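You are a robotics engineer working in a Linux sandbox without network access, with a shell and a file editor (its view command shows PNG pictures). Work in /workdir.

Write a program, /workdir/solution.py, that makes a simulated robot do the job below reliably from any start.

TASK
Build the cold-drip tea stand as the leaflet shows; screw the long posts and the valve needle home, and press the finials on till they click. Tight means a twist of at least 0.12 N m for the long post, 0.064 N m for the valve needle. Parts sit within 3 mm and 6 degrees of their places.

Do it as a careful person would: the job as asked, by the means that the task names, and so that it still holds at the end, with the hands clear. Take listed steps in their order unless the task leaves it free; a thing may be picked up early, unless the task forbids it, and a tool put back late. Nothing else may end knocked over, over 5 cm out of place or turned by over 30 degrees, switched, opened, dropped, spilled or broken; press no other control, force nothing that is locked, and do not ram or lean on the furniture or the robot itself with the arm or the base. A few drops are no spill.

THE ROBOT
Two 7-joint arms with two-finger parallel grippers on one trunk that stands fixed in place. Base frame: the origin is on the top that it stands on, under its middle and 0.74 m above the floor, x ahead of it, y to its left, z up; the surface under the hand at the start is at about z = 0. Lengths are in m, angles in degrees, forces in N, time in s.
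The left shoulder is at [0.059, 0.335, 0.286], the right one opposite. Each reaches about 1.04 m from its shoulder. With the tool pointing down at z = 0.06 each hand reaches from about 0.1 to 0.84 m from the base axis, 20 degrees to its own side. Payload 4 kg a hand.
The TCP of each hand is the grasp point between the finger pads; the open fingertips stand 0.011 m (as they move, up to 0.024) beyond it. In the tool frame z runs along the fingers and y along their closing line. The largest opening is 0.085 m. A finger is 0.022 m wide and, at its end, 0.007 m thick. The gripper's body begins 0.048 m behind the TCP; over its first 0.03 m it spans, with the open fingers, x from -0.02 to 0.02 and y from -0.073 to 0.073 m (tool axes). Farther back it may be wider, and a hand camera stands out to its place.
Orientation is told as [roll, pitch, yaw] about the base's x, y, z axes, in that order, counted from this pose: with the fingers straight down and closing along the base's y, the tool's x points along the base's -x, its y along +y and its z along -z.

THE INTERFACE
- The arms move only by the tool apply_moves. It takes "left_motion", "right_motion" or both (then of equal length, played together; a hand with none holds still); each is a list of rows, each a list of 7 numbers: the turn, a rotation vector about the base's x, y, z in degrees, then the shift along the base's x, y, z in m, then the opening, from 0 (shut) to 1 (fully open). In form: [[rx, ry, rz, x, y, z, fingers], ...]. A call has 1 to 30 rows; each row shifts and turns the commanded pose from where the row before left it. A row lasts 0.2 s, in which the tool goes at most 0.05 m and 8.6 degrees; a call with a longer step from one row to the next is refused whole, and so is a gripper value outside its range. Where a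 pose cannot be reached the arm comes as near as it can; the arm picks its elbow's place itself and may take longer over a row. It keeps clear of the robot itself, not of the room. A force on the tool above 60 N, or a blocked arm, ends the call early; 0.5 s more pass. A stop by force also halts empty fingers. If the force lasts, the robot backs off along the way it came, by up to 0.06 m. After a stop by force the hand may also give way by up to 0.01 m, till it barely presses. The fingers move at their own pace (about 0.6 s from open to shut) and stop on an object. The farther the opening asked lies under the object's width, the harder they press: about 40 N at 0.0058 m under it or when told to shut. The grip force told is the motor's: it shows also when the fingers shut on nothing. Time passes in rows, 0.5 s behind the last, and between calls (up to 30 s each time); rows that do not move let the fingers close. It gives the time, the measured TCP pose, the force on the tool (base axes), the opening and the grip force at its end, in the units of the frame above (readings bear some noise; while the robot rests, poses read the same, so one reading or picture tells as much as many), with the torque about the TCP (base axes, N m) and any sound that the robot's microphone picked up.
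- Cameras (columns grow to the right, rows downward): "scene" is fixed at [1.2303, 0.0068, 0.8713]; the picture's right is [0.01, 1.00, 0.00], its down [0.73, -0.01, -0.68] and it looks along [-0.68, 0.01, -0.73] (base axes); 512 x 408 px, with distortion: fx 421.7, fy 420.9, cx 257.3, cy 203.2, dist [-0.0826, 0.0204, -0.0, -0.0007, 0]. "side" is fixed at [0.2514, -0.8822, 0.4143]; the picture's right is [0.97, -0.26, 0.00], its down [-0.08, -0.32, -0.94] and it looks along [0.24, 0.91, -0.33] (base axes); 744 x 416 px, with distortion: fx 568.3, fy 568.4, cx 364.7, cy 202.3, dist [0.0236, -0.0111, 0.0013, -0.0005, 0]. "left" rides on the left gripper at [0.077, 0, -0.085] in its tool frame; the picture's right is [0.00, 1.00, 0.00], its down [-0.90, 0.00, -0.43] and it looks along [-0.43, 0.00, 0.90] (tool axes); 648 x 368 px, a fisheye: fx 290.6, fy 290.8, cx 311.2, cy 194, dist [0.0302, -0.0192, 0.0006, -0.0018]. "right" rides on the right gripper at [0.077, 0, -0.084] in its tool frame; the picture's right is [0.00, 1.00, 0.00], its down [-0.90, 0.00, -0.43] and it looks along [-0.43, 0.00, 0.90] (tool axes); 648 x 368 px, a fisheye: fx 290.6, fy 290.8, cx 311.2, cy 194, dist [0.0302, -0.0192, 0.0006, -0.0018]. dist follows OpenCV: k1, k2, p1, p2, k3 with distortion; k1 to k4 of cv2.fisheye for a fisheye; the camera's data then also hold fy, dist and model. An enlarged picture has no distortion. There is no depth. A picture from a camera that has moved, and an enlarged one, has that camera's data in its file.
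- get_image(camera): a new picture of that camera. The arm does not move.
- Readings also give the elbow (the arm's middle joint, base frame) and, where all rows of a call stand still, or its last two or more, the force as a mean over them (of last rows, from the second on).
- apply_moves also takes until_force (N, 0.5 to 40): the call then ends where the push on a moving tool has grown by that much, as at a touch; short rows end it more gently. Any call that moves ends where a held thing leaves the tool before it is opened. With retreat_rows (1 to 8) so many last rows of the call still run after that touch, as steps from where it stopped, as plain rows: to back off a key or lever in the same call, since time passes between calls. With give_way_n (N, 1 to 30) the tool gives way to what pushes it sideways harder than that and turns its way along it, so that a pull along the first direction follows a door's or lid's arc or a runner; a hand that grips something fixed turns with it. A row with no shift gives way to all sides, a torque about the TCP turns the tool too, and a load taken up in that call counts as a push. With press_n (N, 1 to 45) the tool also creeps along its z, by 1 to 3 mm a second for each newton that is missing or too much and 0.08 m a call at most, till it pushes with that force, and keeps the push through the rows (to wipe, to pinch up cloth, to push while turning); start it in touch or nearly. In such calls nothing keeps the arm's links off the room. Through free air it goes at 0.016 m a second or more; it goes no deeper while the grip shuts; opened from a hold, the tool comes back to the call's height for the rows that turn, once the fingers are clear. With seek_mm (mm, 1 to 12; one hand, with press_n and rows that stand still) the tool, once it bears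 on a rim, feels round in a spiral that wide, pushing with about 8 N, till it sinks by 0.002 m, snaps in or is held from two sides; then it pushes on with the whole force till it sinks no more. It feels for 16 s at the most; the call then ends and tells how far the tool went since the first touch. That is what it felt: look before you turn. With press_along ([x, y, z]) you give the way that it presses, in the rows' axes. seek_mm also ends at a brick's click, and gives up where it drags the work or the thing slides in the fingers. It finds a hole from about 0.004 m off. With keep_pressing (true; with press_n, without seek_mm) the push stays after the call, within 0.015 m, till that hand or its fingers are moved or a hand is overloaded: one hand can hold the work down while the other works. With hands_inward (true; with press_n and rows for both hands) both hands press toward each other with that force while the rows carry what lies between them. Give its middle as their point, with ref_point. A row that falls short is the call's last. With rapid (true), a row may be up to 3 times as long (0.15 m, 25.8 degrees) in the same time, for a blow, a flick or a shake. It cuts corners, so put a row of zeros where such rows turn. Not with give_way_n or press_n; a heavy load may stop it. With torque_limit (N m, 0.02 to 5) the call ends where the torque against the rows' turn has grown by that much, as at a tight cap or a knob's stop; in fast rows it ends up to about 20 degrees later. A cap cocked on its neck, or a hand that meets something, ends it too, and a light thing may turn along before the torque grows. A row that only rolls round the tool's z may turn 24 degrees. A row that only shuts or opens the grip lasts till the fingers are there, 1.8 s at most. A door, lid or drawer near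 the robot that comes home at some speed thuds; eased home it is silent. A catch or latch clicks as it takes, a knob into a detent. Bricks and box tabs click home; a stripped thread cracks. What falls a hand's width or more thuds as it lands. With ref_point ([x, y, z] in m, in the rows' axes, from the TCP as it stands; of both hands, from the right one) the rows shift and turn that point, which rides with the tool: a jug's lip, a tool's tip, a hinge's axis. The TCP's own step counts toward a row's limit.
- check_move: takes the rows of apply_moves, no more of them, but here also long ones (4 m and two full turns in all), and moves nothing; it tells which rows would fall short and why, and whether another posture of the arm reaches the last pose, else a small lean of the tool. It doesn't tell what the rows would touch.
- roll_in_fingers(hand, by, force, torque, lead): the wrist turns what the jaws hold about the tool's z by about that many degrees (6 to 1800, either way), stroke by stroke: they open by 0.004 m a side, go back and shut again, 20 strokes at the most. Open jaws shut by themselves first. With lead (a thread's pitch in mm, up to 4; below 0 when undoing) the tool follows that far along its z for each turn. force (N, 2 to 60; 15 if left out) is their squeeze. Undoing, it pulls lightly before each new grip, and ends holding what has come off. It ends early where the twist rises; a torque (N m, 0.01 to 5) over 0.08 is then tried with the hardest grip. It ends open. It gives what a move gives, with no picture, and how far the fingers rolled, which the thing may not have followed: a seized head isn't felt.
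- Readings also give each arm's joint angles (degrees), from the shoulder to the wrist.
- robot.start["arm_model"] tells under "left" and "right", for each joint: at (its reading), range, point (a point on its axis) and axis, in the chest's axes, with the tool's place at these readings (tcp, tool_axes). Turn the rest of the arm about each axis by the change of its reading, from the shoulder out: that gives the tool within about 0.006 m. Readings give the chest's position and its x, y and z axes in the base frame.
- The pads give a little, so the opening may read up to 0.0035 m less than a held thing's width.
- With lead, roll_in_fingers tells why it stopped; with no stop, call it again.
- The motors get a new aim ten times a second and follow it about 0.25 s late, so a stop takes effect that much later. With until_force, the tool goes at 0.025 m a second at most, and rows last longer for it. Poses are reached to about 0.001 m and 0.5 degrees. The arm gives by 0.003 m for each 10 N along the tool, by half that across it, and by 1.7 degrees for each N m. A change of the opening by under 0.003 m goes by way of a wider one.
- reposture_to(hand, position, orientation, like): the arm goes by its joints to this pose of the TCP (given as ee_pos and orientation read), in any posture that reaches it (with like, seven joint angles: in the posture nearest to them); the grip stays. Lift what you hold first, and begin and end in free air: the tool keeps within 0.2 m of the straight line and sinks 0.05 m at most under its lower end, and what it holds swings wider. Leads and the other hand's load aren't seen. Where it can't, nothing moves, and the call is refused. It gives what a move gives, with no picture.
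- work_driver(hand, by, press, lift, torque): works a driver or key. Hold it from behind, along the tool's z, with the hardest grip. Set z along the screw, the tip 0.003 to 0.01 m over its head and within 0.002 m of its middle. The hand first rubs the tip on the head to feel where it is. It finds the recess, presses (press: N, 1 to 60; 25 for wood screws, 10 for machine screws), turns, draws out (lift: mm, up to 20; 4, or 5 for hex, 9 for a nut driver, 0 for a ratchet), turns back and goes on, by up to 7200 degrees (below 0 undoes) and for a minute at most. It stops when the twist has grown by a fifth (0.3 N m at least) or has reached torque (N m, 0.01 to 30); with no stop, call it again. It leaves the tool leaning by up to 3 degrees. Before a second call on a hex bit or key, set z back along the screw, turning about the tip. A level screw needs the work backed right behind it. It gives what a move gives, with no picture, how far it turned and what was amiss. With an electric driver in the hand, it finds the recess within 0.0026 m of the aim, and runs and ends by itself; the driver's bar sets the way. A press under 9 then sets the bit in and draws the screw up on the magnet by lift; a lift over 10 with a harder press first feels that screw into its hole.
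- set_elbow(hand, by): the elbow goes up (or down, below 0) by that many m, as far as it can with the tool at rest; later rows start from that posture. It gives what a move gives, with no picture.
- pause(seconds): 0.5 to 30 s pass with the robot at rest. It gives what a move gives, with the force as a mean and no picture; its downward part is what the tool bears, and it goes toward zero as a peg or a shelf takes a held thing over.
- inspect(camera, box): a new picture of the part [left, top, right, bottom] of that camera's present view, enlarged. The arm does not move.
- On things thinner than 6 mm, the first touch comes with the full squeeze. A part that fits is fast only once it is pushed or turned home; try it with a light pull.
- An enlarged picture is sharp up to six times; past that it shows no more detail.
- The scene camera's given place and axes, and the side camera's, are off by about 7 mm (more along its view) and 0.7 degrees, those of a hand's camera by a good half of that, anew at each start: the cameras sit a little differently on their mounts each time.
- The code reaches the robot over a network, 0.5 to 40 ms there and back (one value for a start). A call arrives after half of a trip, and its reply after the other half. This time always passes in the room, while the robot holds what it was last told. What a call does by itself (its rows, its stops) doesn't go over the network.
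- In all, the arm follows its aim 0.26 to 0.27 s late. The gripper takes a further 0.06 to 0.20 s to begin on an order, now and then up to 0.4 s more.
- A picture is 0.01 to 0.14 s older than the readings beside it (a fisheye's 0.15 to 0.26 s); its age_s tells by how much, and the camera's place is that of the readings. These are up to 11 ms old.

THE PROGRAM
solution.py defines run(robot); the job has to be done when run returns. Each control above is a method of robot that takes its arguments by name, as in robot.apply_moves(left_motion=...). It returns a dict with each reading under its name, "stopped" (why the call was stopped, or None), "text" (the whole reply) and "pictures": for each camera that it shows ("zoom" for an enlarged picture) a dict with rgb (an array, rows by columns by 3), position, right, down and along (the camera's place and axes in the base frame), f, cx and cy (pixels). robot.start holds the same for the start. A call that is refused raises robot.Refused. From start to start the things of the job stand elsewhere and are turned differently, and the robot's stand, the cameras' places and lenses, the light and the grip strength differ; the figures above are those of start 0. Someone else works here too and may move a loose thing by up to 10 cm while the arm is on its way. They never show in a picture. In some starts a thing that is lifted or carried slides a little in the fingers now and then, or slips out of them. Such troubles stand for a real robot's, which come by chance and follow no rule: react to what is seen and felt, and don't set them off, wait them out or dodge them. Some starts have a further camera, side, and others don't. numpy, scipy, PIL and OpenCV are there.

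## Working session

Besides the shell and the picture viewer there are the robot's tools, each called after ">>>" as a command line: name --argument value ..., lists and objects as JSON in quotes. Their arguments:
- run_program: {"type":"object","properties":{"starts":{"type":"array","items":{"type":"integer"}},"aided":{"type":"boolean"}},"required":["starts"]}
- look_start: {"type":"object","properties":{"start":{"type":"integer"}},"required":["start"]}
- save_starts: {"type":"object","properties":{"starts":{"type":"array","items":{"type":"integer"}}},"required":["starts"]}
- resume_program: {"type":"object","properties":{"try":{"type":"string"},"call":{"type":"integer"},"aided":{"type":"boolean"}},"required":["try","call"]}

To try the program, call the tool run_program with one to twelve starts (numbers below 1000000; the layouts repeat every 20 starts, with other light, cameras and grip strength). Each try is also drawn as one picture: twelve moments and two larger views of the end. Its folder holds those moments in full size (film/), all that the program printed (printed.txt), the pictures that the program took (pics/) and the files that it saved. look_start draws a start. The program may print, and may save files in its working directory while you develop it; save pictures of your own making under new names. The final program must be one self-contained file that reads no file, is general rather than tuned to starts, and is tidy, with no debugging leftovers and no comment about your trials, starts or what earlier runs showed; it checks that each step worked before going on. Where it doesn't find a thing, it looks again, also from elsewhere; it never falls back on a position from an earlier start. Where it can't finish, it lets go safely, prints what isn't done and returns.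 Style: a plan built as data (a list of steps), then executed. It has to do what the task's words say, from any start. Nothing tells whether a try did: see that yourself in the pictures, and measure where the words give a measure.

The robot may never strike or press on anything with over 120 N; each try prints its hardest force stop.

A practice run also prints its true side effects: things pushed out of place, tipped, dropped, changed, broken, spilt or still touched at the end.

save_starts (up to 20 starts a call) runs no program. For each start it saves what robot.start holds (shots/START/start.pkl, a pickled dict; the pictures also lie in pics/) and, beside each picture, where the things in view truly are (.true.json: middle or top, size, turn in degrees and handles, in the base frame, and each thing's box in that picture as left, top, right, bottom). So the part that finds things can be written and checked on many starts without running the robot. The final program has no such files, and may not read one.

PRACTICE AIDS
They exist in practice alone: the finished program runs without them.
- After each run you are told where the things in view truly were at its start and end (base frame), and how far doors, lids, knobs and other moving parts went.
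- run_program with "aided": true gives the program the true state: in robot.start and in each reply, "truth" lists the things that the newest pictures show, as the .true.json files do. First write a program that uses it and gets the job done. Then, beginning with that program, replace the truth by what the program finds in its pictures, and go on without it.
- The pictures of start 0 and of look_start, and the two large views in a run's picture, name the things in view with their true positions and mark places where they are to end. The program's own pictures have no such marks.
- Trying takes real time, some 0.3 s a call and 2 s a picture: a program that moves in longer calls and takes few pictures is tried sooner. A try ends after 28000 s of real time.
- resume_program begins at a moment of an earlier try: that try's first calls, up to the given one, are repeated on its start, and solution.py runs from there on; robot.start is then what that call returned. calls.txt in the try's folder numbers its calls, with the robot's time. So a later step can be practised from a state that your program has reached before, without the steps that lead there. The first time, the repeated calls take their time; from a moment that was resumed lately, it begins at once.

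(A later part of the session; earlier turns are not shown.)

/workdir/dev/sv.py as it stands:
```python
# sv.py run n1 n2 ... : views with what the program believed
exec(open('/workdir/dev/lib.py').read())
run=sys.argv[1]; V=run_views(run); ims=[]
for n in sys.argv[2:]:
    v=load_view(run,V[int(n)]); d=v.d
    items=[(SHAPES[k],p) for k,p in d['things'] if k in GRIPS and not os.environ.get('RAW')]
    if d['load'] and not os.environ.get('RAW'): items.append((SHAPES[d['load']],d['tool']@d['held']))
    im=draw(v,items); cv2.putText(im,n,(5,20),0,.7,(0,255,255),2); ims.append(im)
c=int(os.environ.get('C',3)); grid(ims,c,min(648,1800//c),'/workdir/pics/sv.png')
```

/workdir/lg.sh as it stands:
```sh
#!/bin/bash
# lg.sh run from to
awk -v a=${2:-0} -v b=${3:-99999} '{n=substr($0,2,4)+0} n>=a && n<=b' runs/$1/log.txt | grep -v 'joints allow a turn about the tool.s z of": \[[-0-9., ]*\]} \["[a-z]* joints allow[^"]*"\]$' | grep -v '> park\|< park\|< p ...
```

```bash
cd /workdir && cat dev/lib.py; ls dev; cat dev/t38.py | head -60
```

```text
import pickle,glob,json,sys,os
for f in sorted(glob.glob('/workdir/src/m*.py')): exec(compile(open(f).read(),f,'exec'))
np.set_printoptions(precision=4,suppress=True,linewidth=170)
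def draw(view,items,scale=1):
    im=cv2.resize(view.image.astype(np.uint8)[:,:,::-1],None,fx=scale,fy=scale,interpolation=cv2.INTER_CUBIC).copy()
    for shape,place in items:
        uv=edges_in_view(view,shape,place).pixel
        for p in uv: cv2.circle(im,tuple(np.round(((p+.5)*scale-.5)*16).astype(int)),12,(255,0,255),-1,cv2.LINE_AA,4)
    return im
def grid(ims,cols,w,out):
    ims=[cv2.resize(i,(w,int(i.shape[0]*w/i.shape[1])),interpolation=cv2.INTER_AREA) for i in ims]
    h=max(i.shape[0] for i in ims)
    ims=[np.vstack([i,np.zeros((h-i.shape[0],w,3),np.uint8)]) for i in ims]
    while len(ims)%cols: ims.append(ims[0]*0)
    cv2.imwrite(out,np.vstack([np.hstack(ims[k:k+cols]) for k in range(0,len(ims),cols)]))
def survey(i):
    return pickle.load(open(sorted(glob.glob(f'/workdir/runs/01[12]_start{i}/survey.pkl'))[0],'rb'))
def ray(v,uv):
    d=np.r_[(np.array(uv)-v.centre)/v.focal,1]; return v.eye,unit(v.pose[:3,:3]@d)
def tri(obs):
    A=np.zeros((3,3));b=np.zeros(3)
    for v,uv in obs:
        o,d=ray(v,uv); M=np.eye(3)-np.outer(d,d); A+=M; b+=M@o
    return np.linalg.solve(A,b)
def onplane(v,uv,z):
    o,d=ray(v,uv); return o+d*(z-o[2])/d[2]
NAMES={'stand plinth':'plinth','cork coaster':'coaster','white beaker':'beaker','stand shelf':'shelf','short post':'short post','green dripper':'dripper','leaf strainer':'strainer','red spreader':'spreader','water tank':'tank','tank lid':'lid','long post':'long post','brass finial':'finial'}
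def truth(i):
    out={}
    for f in glob.glob(f'/workdir/shots/{i}/pics/*.true.json'):
        for t in json.load(open(f))['things']: out[(t['name'],tuple(t['centre']))]=dict(t,kind=NAMES[t['name']])
    return list(out.values())
def views_of(i,cams=None):
    cams=cams or {h:Camera() for h in HANDS}; out=[]
    for z in survey(i)['views'][:12]:
        T=z['tool'][z['hand']] if isinstance(z['tool'],dict) else z['tool']
        v=View(z,cams[z['hand']],T,0.085); v.hand=z['hand']; v.tag=z['tag']; out.append(v)
    for h in HANDS: cams[h].mat_colour=mat_colour([v for v in out if v.hand==h and v.tag=='survey'])
    return cams,out
def calibrated(i):
    M=pickle.load(open('/workdir/dev/mounts.pkl','rb'))[i]
    return views_of(i,{h:Camera(M[h]) for h in HANDS})
PAL={"mat":(90,60,30),"table":(60,90,90),"floor":(0,50,50),"white":(255,255,255),"black":(0,0,0),"steel":(140,140,140),"glass":(255,220,0),"wood":(120,190,240),"glossy wood":(220,200,255),"shaded wood":(40,100,180),"dark wood":(160,0,160),"brass":(0,255,255),"green":(0,200,0),"leaves":(120,255,160),"red":(0,0,255),"orange":(0,140,255)}
def classmap(v):
    return sum(v.colours[k][...,None]/255*np.array(c) for k,c in PAL.items()).clip(0,255).astype(np.uint8)
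def run_views(run):
    out={}; f=open(f'/workdir/runs/{run}/views.pkl','rb')
    while True:
        try: d=pickle.load(f)
        except EOFError: break
        out[d['n']]=d
    g=sorted(glob.glob(f'/workdir/runs/{run}/pics/*_zoom.png'),key=lambda f:int(os.path.basename(f).split('_')[0]))
    if len(g)!=len(out): print('pics',len(g),'views',len(out))
    for d,f in zip(list(out.values())[::-1],g[::-1]): d['file']=f
    return out
def load_view(run,d):
    rgb=cv2.imread(d['file'])[:,:,::-1]; G=d['given']
    v=View(dict(rgb=rgb,f=d['f'],cx=d['c'][0],cy=d['c'][1],right=G[:3,0],down=G[:3,1],along=G[:3,2],position=G[:3,3]),Camera(d['mount'],d['mat']),d['tool'],d['width']); v.d=d; v.n=d['n']
    return v
base.py
base2.py
c2.py
cal1.py
ck.py
cmd.py
cmd2.py
drops.py
e1.py
e2.py
e3.py
e4.py
e_needle.py
ed.py
fake.py
harness.py
leaflets.pkl
lib.py
meas.py
mkscene.py
mounts.pkl
mounts0.pkl
scenes.pkl
studies.py
sv.py
t1.py
t2.py
t20.py
t21.py
t22.py
t23.py
t24.py
t25.py
t26.py
t27.py
t28.py
t29.py
t3.py
t30.py
t31.py
t32.py
t33.py
t34.py
t35.py
t36.py
t37.py
t38.py
t39.py
t4.py
t40.py
t41.py
t42.py
t43.py
t44.py
t45.py
t46.py
why.py
why2.py
why3.py
why4.py
x1.py
x_study.py
# best fit of some studies, with its parts of the score
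exec(open('/workdir/dev/t27.py').read().split("S=studies")[0])
S=studies(sys.argv[1]+'_start*'); ims=[]
for k in map(int,sys.argv[2:]):
    s=S[k]; vs=study_views(s); t=s['truth']; spot=s['spot'][:2]; name=s['name']; shape=SHAPES[name]
    d=vs[-1].d; things=[Thing(n,p) for n,p in d['things'] if n in GRIPS]
    things=[x for x in things if not (x.name==s['name'] and np.linalg.norm(x.middle-s['spot'])<0.003)]
    built=things[len(things)-d['built']:] if d['built'] else []
    h=max(0.04,shape.reach)
    search=Search(vs,table_of(s['run']),spot-h,spot+h,0.002,[(b.shape,b.pose) for b in built])
    for x in things: search.claim(x)
    place,score=search.study(name)
    q=[round(fit_pose(shape,[v],place,[2,2,1,3,3,2],spreads=(1.2,.8,.6)).quality,2) for v in vs]
    print(k,s['run'],name,f'score {score:.2f} q',q,'colour',round(colour_fit(shape,vs,place),2),'near',search.nearness(place[:2,3]).round(2),'plaus',search.plausible(name,place,MAT_TOP),'inset',search.table.inset(place[:2,3]).round(3),'T',round(angle(place[:3,2],UP)),t and (t['tilt'],t['centre'],t['foot_top_z']))
    c=np.array(t['centre']) if t else s['spot']; r=shape.reach*1.4
    ims+=[crop(v,c,r,size=270) for v in (vs*3)[:3]]+[crop(v,c,r,[(shape,place)],size=270) for v in (vs*3)[:3]]
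grid(ims,6,270,'pics/sv.png')
```

```bash
cd /workdir && W=170 ./lg.sh 023_start240 269 335 | grep look | head -30; RAW=1 C=3 python3 dev/sv.py 023_start240 $(W=170 ./lg.sh 023_start240 269 332 | grep "look left" | awk '{print $2}' | tr -d '[' | head -9 | tr '\n' ' ')
```

```text
[ 272 534.7] look left [200. 180. 0.] r1000 dist451 f324
[ 275 536.8] look left [460. 180. 0.] r1000 dist451 f324
[ 278 538.6] look left [720. 180. 0.] r1000 dist451 f324
[ 284 549.6] look right [ 200. -180. 0.] r1000 dist448 f324
[ 287 552.0] look right [ 460. -180. 0.] r1000 dist448 f324
[ 290 553.9] look right [ 720. -180. 0.] r1000 dist448 f324
[ 293 561.6] look right [ 200. -120. 0.] r1000 dist448 f324
[ 296 563.9] look right [ 460. -120. 0.] r1000 dist447 f324
[ 299 565.7] look right [ 720. -120. 0.] r1000 dist449 f324
[ 305 578.6] look left [200. 120. 0.] r1000 dist452 f324
[ 308 581.0] look left [460. 120. 0.] r1000 dist451 f324
[ 311 582.9] look left [720. 120. 0.] r1000 dist450 f324
[ 314 589.5] look left [200. 260. 0.] r1000 dist452 f324
[ 317 591.4] look left [460. 260. 0.] r1000 dist452 f324
[ 320 593.2] look left [720. 260. 0.] r1000 dist451 f324
[ 325 601.0] look right [ 200. -260. 0.] r1000 dist448 f324
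[ 328 602.8] look right [ 460. -260. 0.] r1000 dist447 f324
[ 331 604.7] look right [ 720. -260. 0.] r1000 dist448 f324
[ 334 619.9] look right [485. 54. 171.] r110 dist164 f403
```

View /workdir/pics/sv.png

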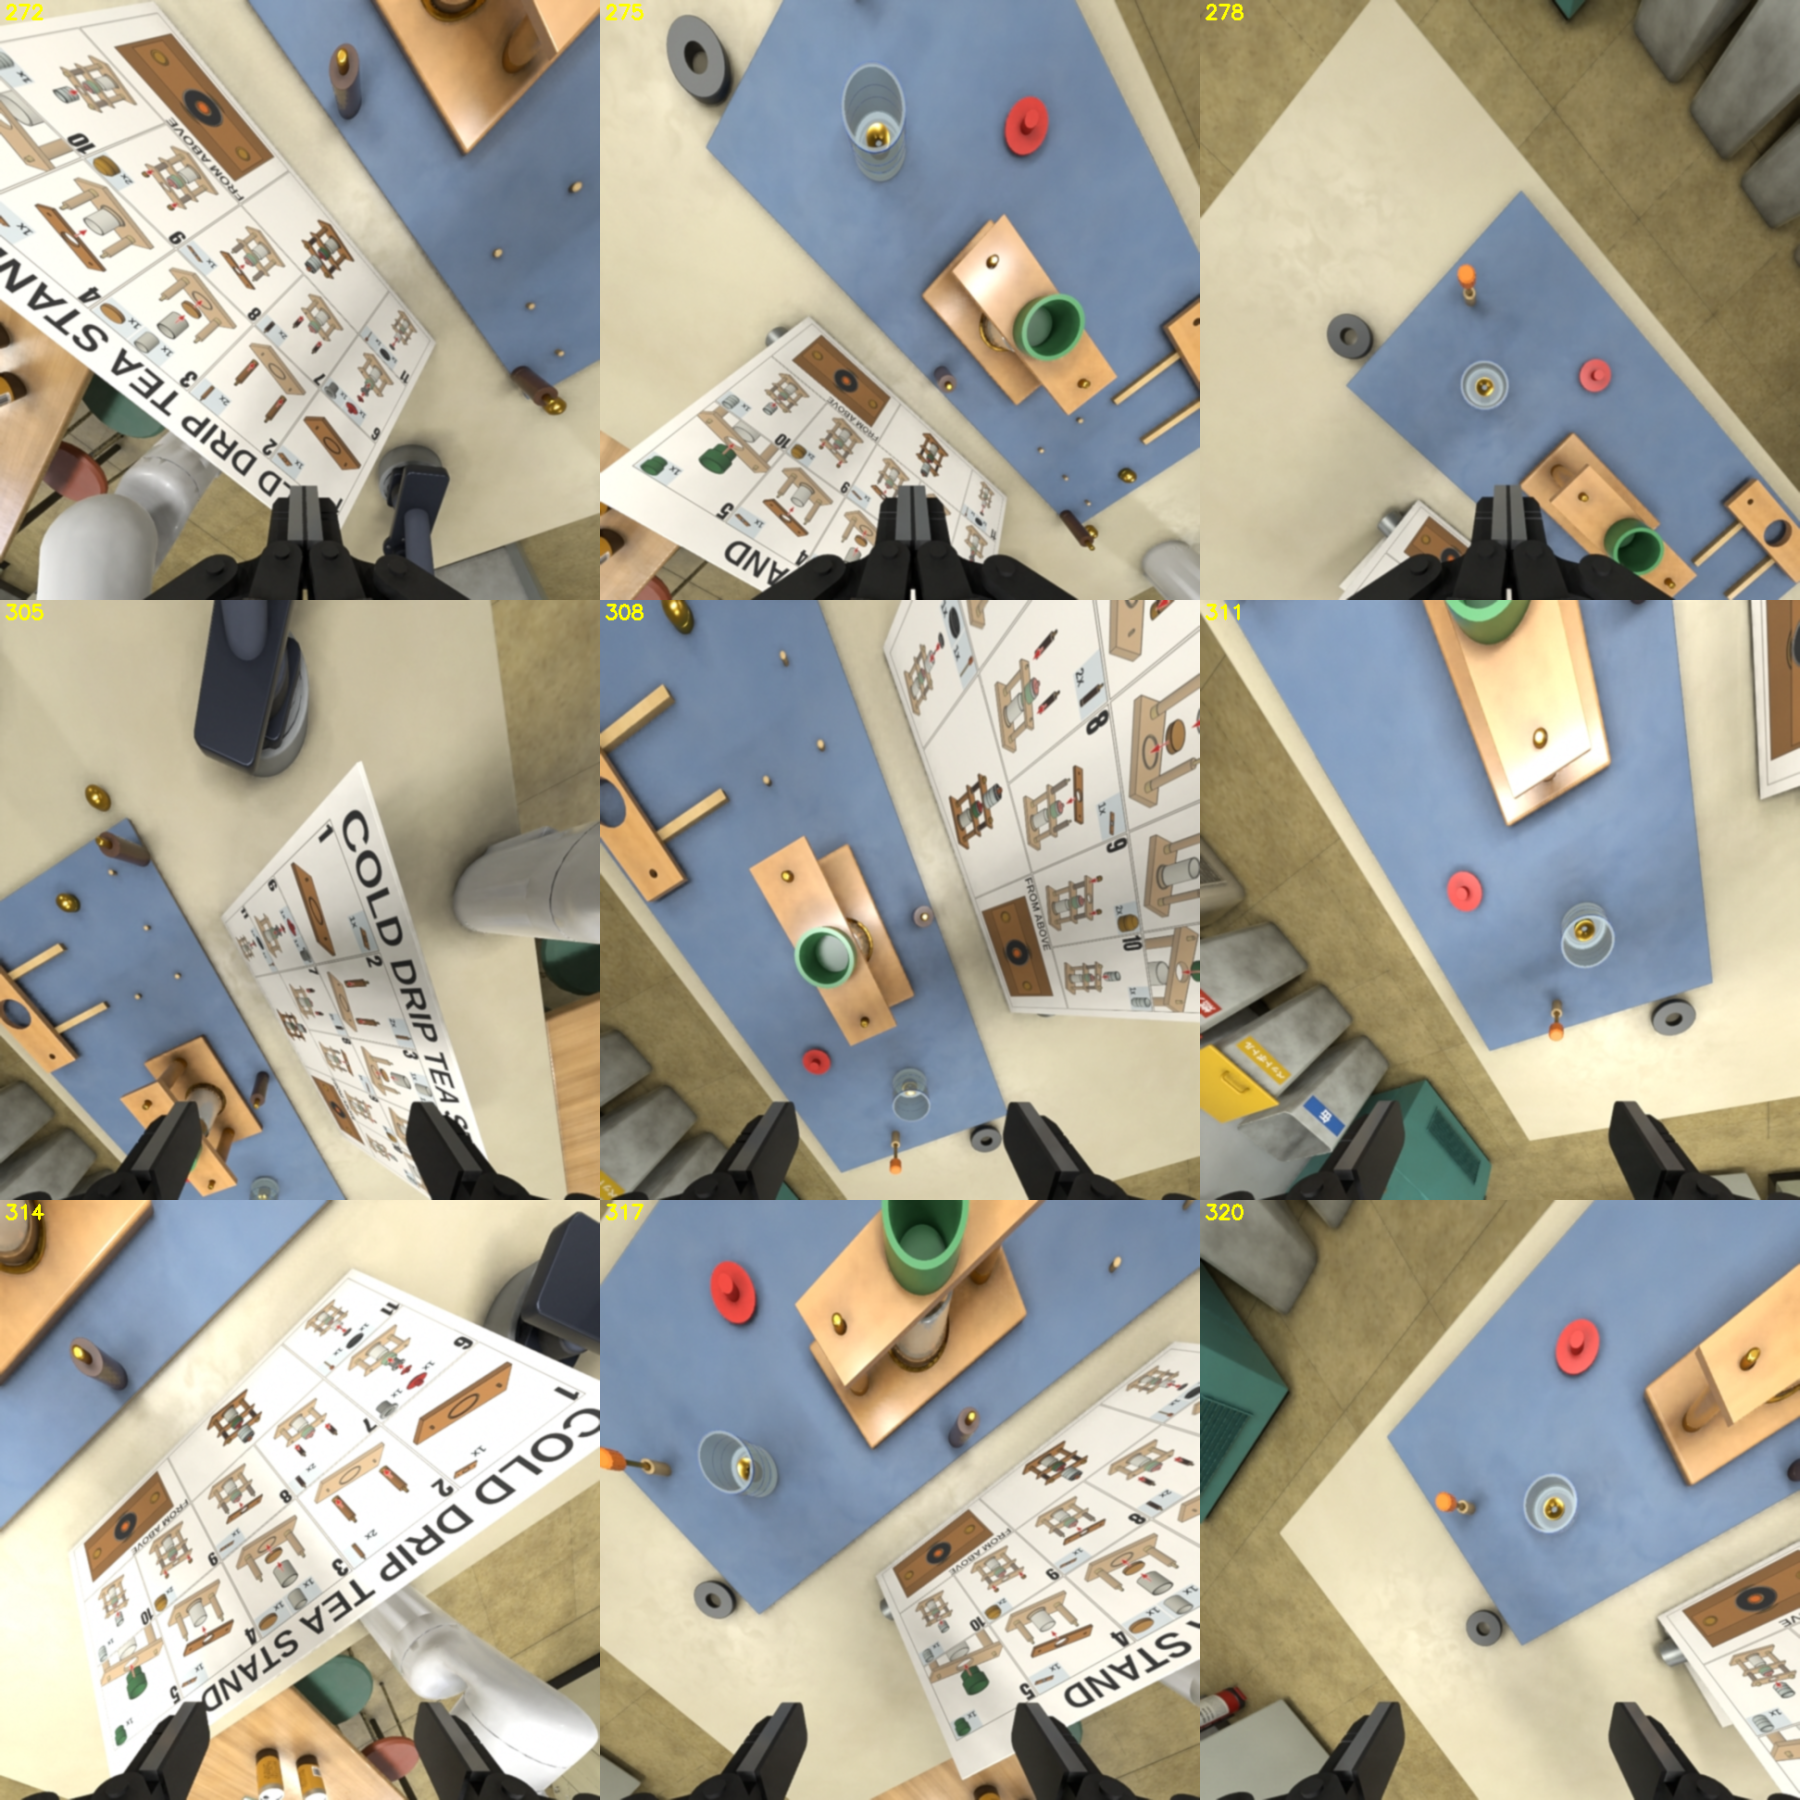

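```bash
cd /workdir && for s in 252 254 257 253 256; do echo "== $s"; grep -n -E "DROP|SAY" runs/023_start$s/log.txt | cut -c1-170 | tail -14; done
```

```text
== 252
107:[  75  115.6]     DROPS [(5, 'shelf', 0.69), (15, 'needle', 0.56)]
375:[ 223  443.6]       DROPPED shelf 0.69 (473.4,-53.6,239.1 z=(0.005,0.000,-1.000) h50.6)
378:[ 223  443.6]   SAY shelf: it was let fall
735:[ 407  708.3]   SAY shelf: no hand can take it
786:[ 449  769.0]   SAY shelf: no hand can take it
837:[ 491  830.1]   SAY shelf: no hand can take it
888:[ 533  891.8]   SAY shelf: no hand can take it
939:[ 575  952.7]   SAY shelf: no hand can take it
990:[ 617 1013.9]   SAY shelf: no hand can take it
1041:[ 659 1074.8]   SAY shelf: no hand can take it
1043:[ 659 1074.8] SAY Not done: shelf, finial, finial, tank, needle, lid
== 254
105:[  73  117.2]     DROPS [(6, 'dripper', 0.69), (10, 'short post', 0.68), (13, 'finial', 0.83), (15, 'needle', 0.71)]
430:[ 244  474.8]       DROPPED dripper 0.69 (445.8,139.9,203.0 z=(0.006,0.003,-1.000) h83.2)
433:[ 244  474.8]   SAY dripper: it was let fall
480:[ 276  534.3]   SAY dripper: no hand can take it
501:[ 288  575.7]   SAY dripper: no hand can take it
523:[ 301  618.7]   SAY dripper: no hand can take it
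545:[ 314  661.7]   SAY dripper: no hand can take it
567:[ 327  705.3]   SAY dripper: no hand can take it
589:[ 340  748.7]   SAY dripper: no hand can take it
591:[ 340  748.7] SAY Not done: dripper, strainer, spreader, short post, short post, shelf, finial, finial, tank, needle, lid
== 257
200:[ 130  254.1]   SAY long post: it was let fall
593:[ 322  583.4]       DROPPED spreader 0.94 (440.5,40.4,229.3 z=(0.156,0.041,-0.987) h15.9)
596:[ 322  583.4]   SAY spreader: it was let fall
723:[ 384  673.4]       DROPPED short post 0.47 (422.2,115.9,208.3 z=(-0.000,0.002,-1.000) h4.2)
726:[ 384  673.4]   SAY short post: it was let fall
1112:[ 560  942.9]       DROPPED needle 0.64 (468.0,239.4,328.1 z=(0.175,0.022,-0.984) h1.0)
1115:[ 560  942.9]   SAY needle: it was let fall
1153:[ 592  997.3]   SAY needle: no hand can take it
1174:[ 604 1032.3]   SAY needle: no hand can take it
1196:[ 617 1071.0]   SAY needle: no hand can take it
1218:[ 630 1108.4]   SAY needle: no hand can take it
1240:[ 643 1144.4]   SAY needle: no hand can take it
1262:[ 656 1181.4]   SAY needle: no hand can take it
1264:[ 656 1181.4] SAY Not done: needle, lid
== 253
528:[ 294  560.4]   SAY dripper: it does not go in
938:[ 470  835.6]       DROPPED finial 0.47 (349.3,-151.0,221.2 z=(0.002,0.003,-1.000) h33.6)
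941:[ 470  835.6]   SAY finial: it was let fall
1006:[ 530  911.5]   SAY finial: the fingers met something
1073:[ 565  981.1]   SAY finial: it slipped out of the fingers
1229:[ 649 1119.9]       DROPPED needle 0.93 (445.4,65.8,395.3 z=(0.173,-0.037,-0.984) h-15.4)
1232:[ 649 1119.9]   SAY needle: it was let fall
1302:[ 720 1202.7]   SAY needle: it is not in its place
1372:[ 791 1283.8]   SAY needle: it is not in its place
1443:[ 863 1371.0]   SAY needle: it is not in its place
1509:[ 935 1453.0]   SAY needle: it is not in its place
1579:[1006 1537.7]   SAY needle: it is not in its place
1649:[1077 1619.6]   SAY needle: it is not in its place
1651:[1077 1619.6] SAY Not done: needle, lid
== 256
105:[  73  111.0]     DROPS [(6, 'dripper', 1.02), (7, 'strainer', 0.6), (8, 'spreader', 0.89), (11, 'shelf', 0.69), (15, 'needle', 0.86), (16, 'lid', 0.37)]
418:[ 239  460.9]       DROPPED dripper 1.02 (460.8,40.9,209.8 z=(-0.002,-0.001,-1.000) h29.9)
421:[ 239  460.9]   SAY dripper: it was let fall
425:[ 241  462.0]   SAY dripper: the left arm did not get through (stopped in row 3 (left hand): the held thing left the tool; the commanded pose is now the measured one)
498:[ 311  546.4]   SAY dripper: it is not in its place
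571:[ 381  631.4]   SAY dripper: it is not in its place
649:[ 451  718.9]   SAY dripper: it is not in its place
723:[ 522  805.4]   SAY dripper: it is not in its place
797:[ 593  894.9]   SAY dripper: it is not in its place
799:[ 593  894.9] SAY Not done: dripper, strainer, spreader, short post, short post, shelf, finial, finial, tank, needle, lid
```

```bash
cd /workdir && W=190 ./lg.sh 023_start252 223 410 | grep -v -E "^\[[ 0-9.]*\] *(apply|look|fit|extra|repos [LR])" | grep -v -E "s0\.[0-9]+ tilt[0-9]+$" | head -90
```

```text
[ 223 443.6] DROPPED shelf 0.69 (473.4,-53.6,239.1 z=(0.005,0.000,-1.000) h50.6)
[ 223 443.6] < hover TROUBLE it was let fall
[ 223 443.6] < insert TROUBLE it was let fall
[ 223 443.6] SAY shelf: it was let fall
[ 223 443.6] > take_stock 
[ 243 461.0] < take_stock = None cpu1.8
[ 243 461.0] > fetch job(st0 m1 t0)
[ 243 461.0] < choose_grasp [shelf(628.4,-214.8,20.0 h90.0)s0.79] list7 [[0.000,(455.6,30.4,126.0 h89.9)],[0.000,(455.6,30.4,126.0 h-90.1)]] 0.034 = [right,shelf(628.4,-214.8,20.0 h90.0)s0.7
[ 243 461.0] > pick right shelf(628.4,-214.8,20.0 h90.0)s0.79 Grasp(t0 o76 held(0.0,0.0,17.3 z=(0.000,0.000,-1.000) h180.0))
[ 248 468.5] < confirm right shelf(628.4,-214.8,20.0 h90.0)s0.79 = True
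[ 248 468.5] truth stand shelf [-0.2 -0.2 -0.1] yaw 90.0 tilt 0 z [0.02, 0.03]
[ 252 476.5] > insert job(st0 m0 t0)
[ 256 484.2] held (0.4,-0.2,16.8 z=(-0.002,-0.004,-1.000) h-179.8)
[ 256 484.2] truth stand shelf [ 0.3 -0.4 -1.2] yaw -90.0 tilt 0 z [0.161, 0.171]
[ 256 484.2] < hover right [[0.000,(455.6,30.4,126.0 h89.9)],[0.000,(455.6,30.4,126.0 h-90.1)]] 0.034 = [(455.6,30.4,126.0 h-90.1),view256]
[ 256 484.2] < measure_seat job(st0 m1 t0) view256 (454.7,-9.6,162.2 z=(0.005,0.003,1.000) h-90.0) = (455.5,30.5,126.0 h89.9)
[ 259 491.1] < insert = None
[ 259 491.1] > check_fit job(st2 m0 t0)
[ 264 495.4] < measure_seat job(st2 m0 t0) view264 (455.2,30.5,126.0 h89.9) = (455.6,30.4,126.0 h90.0)
[ 264 495.4] < check_fit = None
[ 264 495.4] truth stand shelf [0.4 0.2 0. ] yaw -90.0 tilt 0 z [0.126, 0.136]
[ 264 495.4] < carry_out = True cpu3.6
[ 264 495.4] > carry_out dripper@0,102
[ 264 495.4] > fetch job(st0 m0 t0)
[ 264 495.4] < choose_grasp [dripper(300.9,375.8,-0.0 h0.2)s0.72] list7 list24 0.046 = [left,dripper(300.9,375.8,-0.0 h0.2)s0.72,Grasp(t-10 o72 held(8.7,0.0,50.7 z=(-0.174,0.000,-0.985) h180
[ 264 495.4] > pick left dripper(300.9,375.8,-0.0 h0.2)s0.72 Grasp(t-10 o72 held(8.7,0.0,50.7 z=(-0.174,0.000,-0.985) h180.0))
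[ 269 503.0] < confirm left dripper(300.9,375.8,-0.0 h0.2)s0.72 = True
[ 269 503.0] truth green dripper [-0.2 0.4 -0.1] yaw -99.0 tilt 0 z [0.0, 0.05]
[ 273 511.6] > insert job(st0 m0 t0)
[ 276 515.2] held (7.9,0.1,51.2 z=(-0.168,-0.003,-0.986) h-179.7)
[ 276 515.2] truth green dripper [-0.1 0.1 0. ] yaw -98.0 tilt 0 z [0.158, 0.209]
[ 276 515.2] < hover left list24 0.046 = [(455.5,30.6,112.0 h-165.0),view276]
[ 276 515.2] < measure_seat job(st0 m1 t0) view276 (416.9,19.9,159.0 z=(0.007,-0.002,1.000) h-165.0) = (456.4,29.4,112.0 h90.0)
[ 282 525.2] < insert = None
[ 282 525.2] > check_fit job(st2 m0 t0)
[ 287 529.9] < measure_seat job(st2 m0 t0) view287 (456.2,30.0,112.0 h90.0) = (455.5,29.5,112.0 h90.0)
[ 287 529.9] < check_fit = None
[ 287 529.9] truth stand shelf [ 1. 1.7 -6. ] yaw -90.0 tilt 0 z [0.126, 0.136]
[ 287 529.9] truth green dripper [1. 1.7 0. ] yaw -98.0 tilt 0 z [0.112, 0.162]
[ 287 529.9] < carry_out = True cpu1.4
[ 287 529.9] > carry_out strainer@0,116
[ 287 529.9] > fetch job(st0 m0 t0)
[ 287 529.9] < choose_grasp [strainer(640.0,192.4,10.0 h-0.2)s0.61] list7 list24 0.050 = [left,strainer(640.0,192.4,10.0 h-0.2)s0.61,Grasp(t0 o70 held(0.0,0.0,59.6 z=(0.000,0.000,-1.000) h18
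[ 287 529.9] > pick left strainer(640.0,192.4,10.0 h-0.2)s0.61 Grasp(t0 o70 held(0.0,0.0,59.6 z=(0.000,0.000,-1.000) h180.0))
[ 290 533.5] < confirm left strainer(640.0,192.4,10.0 h-0.2)s0.61 = True
[ 290 533.5] truth leaf strainer [ 0.9 -0.3 0.7] yaw -104.0 tilt 0 z [0.01, 0.055]
[ 294 542.2] > insert job(st0 m0 t0)
[ 297 545.7] held (0.9,0.5,59.5 z=(0.003,-0.000,-1.000) h-179.9)
[ 297 545.7] truth leaf strainer [0.5 0.6 0. ] yaw -109.0 tilt 1 z [0.176, 0.222]
[ 297 545.7] < hover left list24 0.050 = [(455.3,30.1,126.0 h-165.0),view297]
[ 297 545.7] < measure_seat job(st0 m1 t0) view297 (416.6,18.4,176.6 z=(-0.006,-0.001,1.000) h-164.7) = (455.3,28.7,126.0 h90.0)
[ 302 555.7] < insert = None
[ 302 555.7] > check_fit job(st2 m0 t0)
[ 307 560.0] < measure_seat job(st2 m0 t0) view307 (455.4,30.2,126.0 h90.0) = (455.2,28.2,126.0 h90.0)
[ 307 560.0] < check_fit = None
[ 307 560.0] truth green dripper [ -0.5 0.3 -11.3] yaw -98.0 tilt 0 z [0.112, 0.162]
[ 307 560.0] truth leaf strainer [-0.5 1.3 0.7] yaw -109.0 tilt 0 z [0.126, 0.171]
[ 307 560.0] < carry_out = True cpu1.6
[ 307 560.0] > carry_out spreader@0,155
[ 307 560.0] > fetch job(st0 m0 t0)
[ 307 560.0] < choose_grasp [spreader(415.8,185.3,10.0 h-0.0)s0.78] list7 list24 0.022 = [left,spreader(415.8,185.3,10.0 h-0.0)s0.78,Grasp(t0 o32 held(-0.5,0.0,37.0 z=(0.000,0.000,-1.000) h1
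[ 307 560.0] > pick left spreader(415.8,185.3,10.0 h-0.0)s0.78 Grasp(t0 o32 held(-0.5,0.0,37.0 z=(0.000,0.000,-1.000) h180.0))
[ 310 563.8] < confirm left spreader(415.8,185.3,10.0 h-0.0)s0.78 = True
[ 310 563.8] truth red spreader [-0.5 0.4 0.5] yaw -80.0 tilt 0 z [0.01, 0.033]
[ 314 571.3] > insert job(st0 m0 t0)
[ 317 575.0] held (-1.2,0.4,38.3 z=(0.004,-0.002,-1.000) h-179.8)
[ 317 575.0] truth red spreader [-0. 0.5 0.1] yaw -75.0 tilt 1 z [0.186, 0.21]
[ 317 575.0] < hover left list24 0.022 = [(455.5,30.1,165.0 h-105.0),view317]
[ 317 575.0] < measure_seat job(st0 m1 t0) view317 (446.0,-8.4,186.4 z=(0.002,-0.004,1.000) h-104.9) = (456.6,29.4,165.0 h90.1)
[ 321 581.5] < insert = None
[ 321 581.5] > check_fit job(st2 m0 t0)
[ 326 585.7] < measure_seat job(st2 m0 t0) view326 (455.9,30.4,165.0 h90.1) = (456.8,28.9,165.0 h90.1)
[ 326 585.7] < check_fit = None
[ 326 585.7] truth red spreader [-0.6 0.2 0.5] yaw -75.0 tilt 0 z [0.165, 0.188]
[ 326 585.7] < carry_out = True cpu1.5
[ 326 585.7] > carry_out short post@75,126
[ 326 585.7] > fetch job(st0 m0 t0)
[ 326 585.7] < choose_grasp [short post(338.8,-281.7,10.0 h-0.1)s0.64,short post(689.7,-170.6,0.0 h0.4)s0.52] list7 list24 0.025 = [left,short post(338.8,-281.7,10.0 h-0.1)s0.64,Grasp(t0 o40
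[ 326 585.7] > pick left short post(338.8,-281.7,10.0 h-0.1)s0.64 Grasp(t0 o40 held(0.0,0.0,58.2 z=(0.000,0.000,-1.000) h180.0))
[ 329 590.6] < confirm left short post(338.8,-281.7,10.0 h-0.1)s0.64 = True
[ 329 590.6] truth short post [0.3 1.5 0.5] yaw -100.0 tilt 0 z [0.01, 0.097]
[ 333 598.1] > insert job(st0 m0 t0)
[ 336 602.5] held (-0.1,0.1,58.5 z=(-0.003,0.004,-1.000) h-180.0)
[ 336 602.5] truth short post [0.6 0.4 0.2] yaw -103.0 tilt 1 z [0.161, 0.248]
[ 336 602.5] < hover left list24 0.025 = [(455.8,105.1,136.0 h-134.9),view336]
[ 336 602.5] < measure_seat job(st0 m1 t0) view336 (429.6,79.1,160.3 z=(-0.004,-0.012,1.000) h-134.8) = (455.6,105.1,136.0 h90.1)
[ 339 608.6] < insert = None
[ 339 608.6] > check_fit job(st2 m0 t0)
[ 344 613.9] < measure_seat job(st2 m0 t0) view344 (455.4,104.9,136.0 h90.1) = (455.4,104.2,136.0 h90.1)
[ 344 613.9] < check_fit = None
```

```bash
cd /workdir && W=190 ./lg.sh 023_start254 244 290 | grep -v -E "^\[[ 0-9.]*\] *(apply|fit|extra|repos [LR])" | head -60;  W=190 ./lg.sh 023_start257 560 605 | grep -v -E "^\[[ 0-9.]*\] *(apply|fit|extra|repos [LR])" | head -60
```

```text
[ 244 474.8] DROPPED dripper 0.69 (445.8,139.9,203.0 z=(0.006,0.003,-1.000) h83.2)
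[ 244 474.8] < hover TROUBLE it was let fall
[ 244 474.8] < insert TROUBLE it was let fall
[ 244 474.8] SAY dripper: it was let fall
[ 244 474.8] > take_stock 
[ 247 477.8] look left [200. 180. 0.] r1000 dist449 f324
[ 250 480.0] look left [460. 180. 0.] r1000 dist449 f324
[ 253 481.8] look left [720. 180. 0.] r1000 dist449 f324
[ 258 488.4] look right [ 200. -180. 0.] r1000 dist457 f324
[ 261 490.6] look right [ 460. -180. 0.] r1000 dist459 f324
[ 264 492.4] look right [ 720. -180. 0.] r1000 dist458 f324
[ 264 492.4] > study dripper(445.6,219.0,26.3 z=(0.674,0.738,0.030) h77.2)s0.44
[ 267 499.2] look right [462. 237. 27.] r77 dist215 f742
[ 270 502.2] look right [462. 237. 27.] r77 dist224 f783
[ 273 506.6] look right [462. 237. 27.] r77 dist226 f802
[ 273 506.6] < study = None cpu4.3
[ 273 506.6] found dripper(445.6,217.2,28.0 z=(0.685,0.728,-0.019) h-135.1)s0.61 tilt91
[ 273 506.6] truth green dripper [ 0.3 0.6 -0.6] yaw 138.0 tilt 90 z [-0.011, 0.065]
[ 273 506.6] < take_stock = None cpu7.6
[ 273 506.6] shelf(432.6,-242.8,20.0 h42.7)s0.44 tilt0
[ 273 506.6] dripper(445.6,217.2,28.0 z=(0.685,0.728,-0.019) h-135.1)s0.61 tilt91
[ 273 506.6] strainer(785.9,94.9,10.0 h0.0)s0.66 tilt0
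[ 273 506.6] spreader(647.9,353.6,10.0 h0.0)s0.79 tilt0
[ 273 506.6] short post(496.0,-275.0,0.0 h-0.2)s0.70 tilt0
[ 273 506.6] short post(140.8,-79.5,0.0 h-0.4)s0.45 tilt0
[ 273 506.6] finial(421.7,153.1,10.0 h-0.1)s0.75 tilt0
[ 273 506.6] finial(220.4,-55.6,10.0 h-0.0)s0.48 tilt0
[ 273 506.6] tank(554.8,255.2,10.0 h0.3)s0.50 tilt0
[ 273 506.6] needle(771.6,224.3,10.0 z=(0.001,-0.005,1.000) h0.1)s0.57 tilt0
[ 273 506.6] lid(862.0,178.1,10.0 h0.1)s0.68 tilt0
[ 273 506.6] > fetch job(st0 m1 t0)
[ 273 506.6] < choose_grasp [dripper(445.6,217.2,28.0 z=(0.685,0.728,-0.019) h-135.1)s0.61] list7 list24 0.046 = None
[ 273 506.6] > reposition dripper(445.6,217.2,28.0 z=(0.685,0.728,-0.019) h-135.1)s0.61
[ 273 506.6] < choose_grasp [dripper(445.6,217.2,28.0 z=(0.685,0.728,-0.019) h-135.1)s0.61] list15 list192 0.040 = None cpu4.0
[ 273 506.6] < choose_grasp [dripper(445.6,217.2,28.0 z=(0.685,0.728,-0.019) h-135.1)s0.61] list10 list20 0.040 = None
[ 273 506.6] < choose_grasp [dripper(445.6,217.2,28.0 z=(0.685,0.728,-0.019) h-135.1)s0.61] list10 list20 0.040 = None
[ 276 534.3] < reposition TROUBLE no hand can take it
[ 276 534.3] SAY dripper: no hand can take it
[ 276 534.3] > fetch job(st0 m0 t0)
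[ 276 534.3] > study dripper(445.6,217.2,28.0 z=(0.685,0.728,-0.019) h-135.1)s0.61
[ 279 537.3] look left [463. 235. 28.] r77 dist205 f745
[ 282 540.7] look left [463. 235. 28.] r77 dist216 f789
[ 286 550.0] look left [463. 235. 28.] r77 dist276 f1019
[ 286 550.0] < study = None cpu4.5
[ 286 550.0] found dripper(445.5,217.1,27.2 z=(0.667,0.745,-0.004) h164.9)s0.74 tilt90
[ 286 550.0] truth green dripper [ 0.8 0.2 -0.1] yaw 138.0 tilt 90 z [-0.011, 0.065]
[ 286 550.0] < choose_grasp [dripper(445.5,217.1,27.2 z=(0.667,0.745,-0.004) h164.9)s0.74] list7 list24 0.046 = None
[ 286 550.0] > reposition dripper(445.5,217.1,27.2 z=(0.667,0.745,-0.004) h164.9)s0.74
[ 286 550.0] < choose_grasp [dripper(445.5,217.1,27.2 z=(0.667,0.745,-0.004) h164.9)s0.74] list15 list192 0.040 = None cpu3.7
[ 286 550.0] < choose_grasp [dripper(445.5,217.1,27.2 z=(0.667,0.745,-0.004) h164.9)s0.74] list10 list20 0.040 = None
[ 286 550.0] < choose_grasp [dripper(445.5,217.1,27.2 z=(0.667,0.745,-0.004) h164.9)s0.74] list10 list20 0.040 = None
[ 288 575.7] < reposition TROUBLE no hand can take it
[ 288 575.7] SAY dripper: no hand can take it
[ 288 575.7] > fetch job(st0 m0 t0)
[ 288 575.7] > study dripper(445.5,217.1,27.2 z=(0.667,0.745,-0.004) h164.9)s0.74
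[ 560 942.9] DROPPED needle 0.64 (468.0,239.4,328.1 z=(0.175,0.022,-0.984) h1.0)
[ 560 942.9] < hover TROUBLE it was let fall
[ 560 942.9] < insert TROUBLE it was let fall
[ 560 942.9] SAY needle: it was let fall
[ 560 942.9] > take_stock 
[ 563 947.0] look left [200. 180. 0.] r1000 dist507 f324
[ 566 949.2] look left [460. 180. 0.] r1000 dist444 f324
[ 569 951.0] look left [720. 180. 0.] r1000 dist447 f324
[ 574 957.8] look right [ 200. -180. 0.] r1000 dist507 f324
[ 577 960.0] look right [ 460. -180. 0.] r1000 dist450 f324
[ 580 961.8] look right [ 720. -180. 0.] r1000 dist449 f324
[ 580 961.8] > study needle(465.4,229.7,11.6 z=(-0.951,-0.307,-0.031) h16.5)s0.34
[ 583 967.7] look right [423. 216. 10.] r86 dist267 f867
[ 586 970.5] look right [423. 216. 10.] r86 dist217 f688
[ 589 974.9] look right [423. 216. 10.] r86 dist276 f903
[ 589 974.9] < study = None cpu1.5
[ 589 974.9] found needle(462.1,234.5,4.4 z=(-0.909,-0.411,0.070) h-150.5)s0.45 tilt86
[ 589 974.9] < take_stock = None cpu3.3
[ 589 974.9] needle(462.1,234.5,4.4 z=(-0.909,-0.411,0.070) h-150.5)s0.45 tilt86
[ 589 974.9] lid(823.8,285.7,-0.0 h-0.0)s0.70 tilt0
[ 589 974.9] > fetch job(st0 m1 t0)
[ 589 974.9] < choose_grasp [needle(462.1,234.5,4.4 z=(-0.909,-0.411,0.070) h-150.5)s0.45] [0] list24 0.080 = None
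[ 589 974.9] < choose_grasp [needle(462.1,234.5,4.4 z=(-0.909,-0.411,0.070) h-150.5)s0.45] list15 list24 0.080 = None
[ 589 974.9] > reposition needle(462.1,234.5,4.4 z=(-0.909,-0.411,0.070) h-150.5)s0.45
[ 589 974.9] < choose_grasp [needle(462.1,234.5,4.4 z=(-0.909,-0.411,0.070) h-150.5)s0.45] list15 list192 0.040 = None cpu2.5
[ 589 974.9] < choose_grasp [needle(462.1,234.5,4.4 z=(-0.909,-0.411,0.070) h-150.5)s0.45] list10 list20 0.040 = None cpu1.5
[ 589 974.9] < choose_grasp [needle(462.1,234.5,4.4 z=(-0.909,-0.411,0.070) h-150.5)s0.45] list10 list20 0.040 = None cpu1.6
[ 592 997.3] < reposition TROUBLE no hand can take it
[ 592 997.3] SAY needle: no hand can take it
[ 592 997.3] > fetch job(st0 m0 t0)
[ 592 997.3] > study needle(462.1,234.5,4.4 z=(-0.909,-0.411,0.070) h-150.5)s0.45
[ 595 999.9] look left [421. 216. 8.] r86 dist260 f867
[ 598 1003.3] look left [421. 216. 8.] r86 dist212 f693
[ 602 1012.7] look left [421. 216. 8.] r86 dist269 f898
[ 602 1012.7] < study = None cpu1.5
[ 602 1012.7] found needle(462.9,234.1,4.5 z=(-0.913,-0.404,0.063) h-155.7)s0.50 tilt86
[ 602 1012.7] < choose_grasp [needle(462.9,234.1,4.5 z=(-0.913,-0.404,0.063) h-155.7)s0.50] [0] list24 0.080 = None
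[ 602 1012.7] < choose_grasp [needle(462.9,234.1,4.5 z=(-0.913,-0.404,0.063) h-155.7)s0.50] list15 list24 0.080 = None
[ 602 1012.7] > reposition needle(462.9,234.1,4.5 z=(-0.913,-0.404,0.063) h-155.7)s0.50
[ 602 1012.7] < choose_grasp [needle(462.9,234.1,4.5 z=(-0.913,-0.404,0.063) h-155.7)s0.50] list15 list192 0.040 = None cpu1.8
[ 602 1012.7] < choose_grasp [needle(462.9,234.1,4.5 z=(-0.913,-0.404,0.063) h-155.7)s0.50] list10 list20 0.040 = None cpu1.3
[ 602 1012.7] < choose_grasp [needle(462.9,234.1,4.5 z=(-0.913,-0.404,0.063) h-155.7)s0.50] list10 list20 0.040 = None cpu1.3
[ 604 1032.3] < reposition TROUBLE no hand can take it
[ 604 1032.3] SAY needle: no hand can take it
[ 604 1032.3] > fetch job(st0 m0 t0)
[ 604 1032.3] > study needle(462.9,234.1,4.5 z=(-0.913,-0.404,0.063) h-155.7)s0.50
```

```bash
cd /workdir && RAW=1 C=3 python3 dev/sv.py 023_start254 250 267 279 && cp pics/sv.png pics/a.png && RAW=1 C=3 python3 dev/sv.py 023_start257 566 583 595 && cp pics/sv.png pics/b.png; W=190 ./lg.sh 023_start252 385 410 | grep -E "look|found|truth|choose" | head -20; python3 -c "
import cv2,numpy as np
a=cv2.imread('pics/a.png');b=cv2.imread('pics/b.png');cv2.imwrite('pics/sv.png',cv2.resize(np.vstack([a,b]),None,fx=.8,fy=.8,interpolation=cv2.INTER_AREA))"
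```

```text
[ 389 677.4] look left [200. 180. 0.] r1000 dist515 f324
[ 392 679.6] look left [460. 180. 0.] r1000 dist454 f324
[ 395 681.4] look left [720. 180. 0.] r1000 dist454 f324
[ 398 685.6] look left [510. -86. 25.] r139 dist361 f697
[ 401 688.3] look left [510. -86. 25.] r139 dist282 f535
[ 405 696.9] look left [510. -86. 25.] r139 dist371 f717
[ 405 696.9] found shelf(508.1,-86.8,10.0 h28.4)s0.44 tilt0
[ 405 696.9] truth stand shelf [0.9 0.8 9. ] yaw -152.0 tilt 162 z [0.01, 0.037]
[ 405 696.9] < choose_grasp [shelf(508.1,-86.8,10.0 h28.4)s0.44] list7 [[0.000,(455.7,31.3,206.0 h90.0)],[0.000,(455.7,31.3,206.0 h-90.0)]] 0.032 = None
[ 405 696.9] < choose_grasp [shelf(508.1,-86.8,10.0 h28.4)s0.44] list15 list40 0.040 = None cpu1.1
[ 410 711.5] look right [508. -87. 15.] r139 dist264 f515
```

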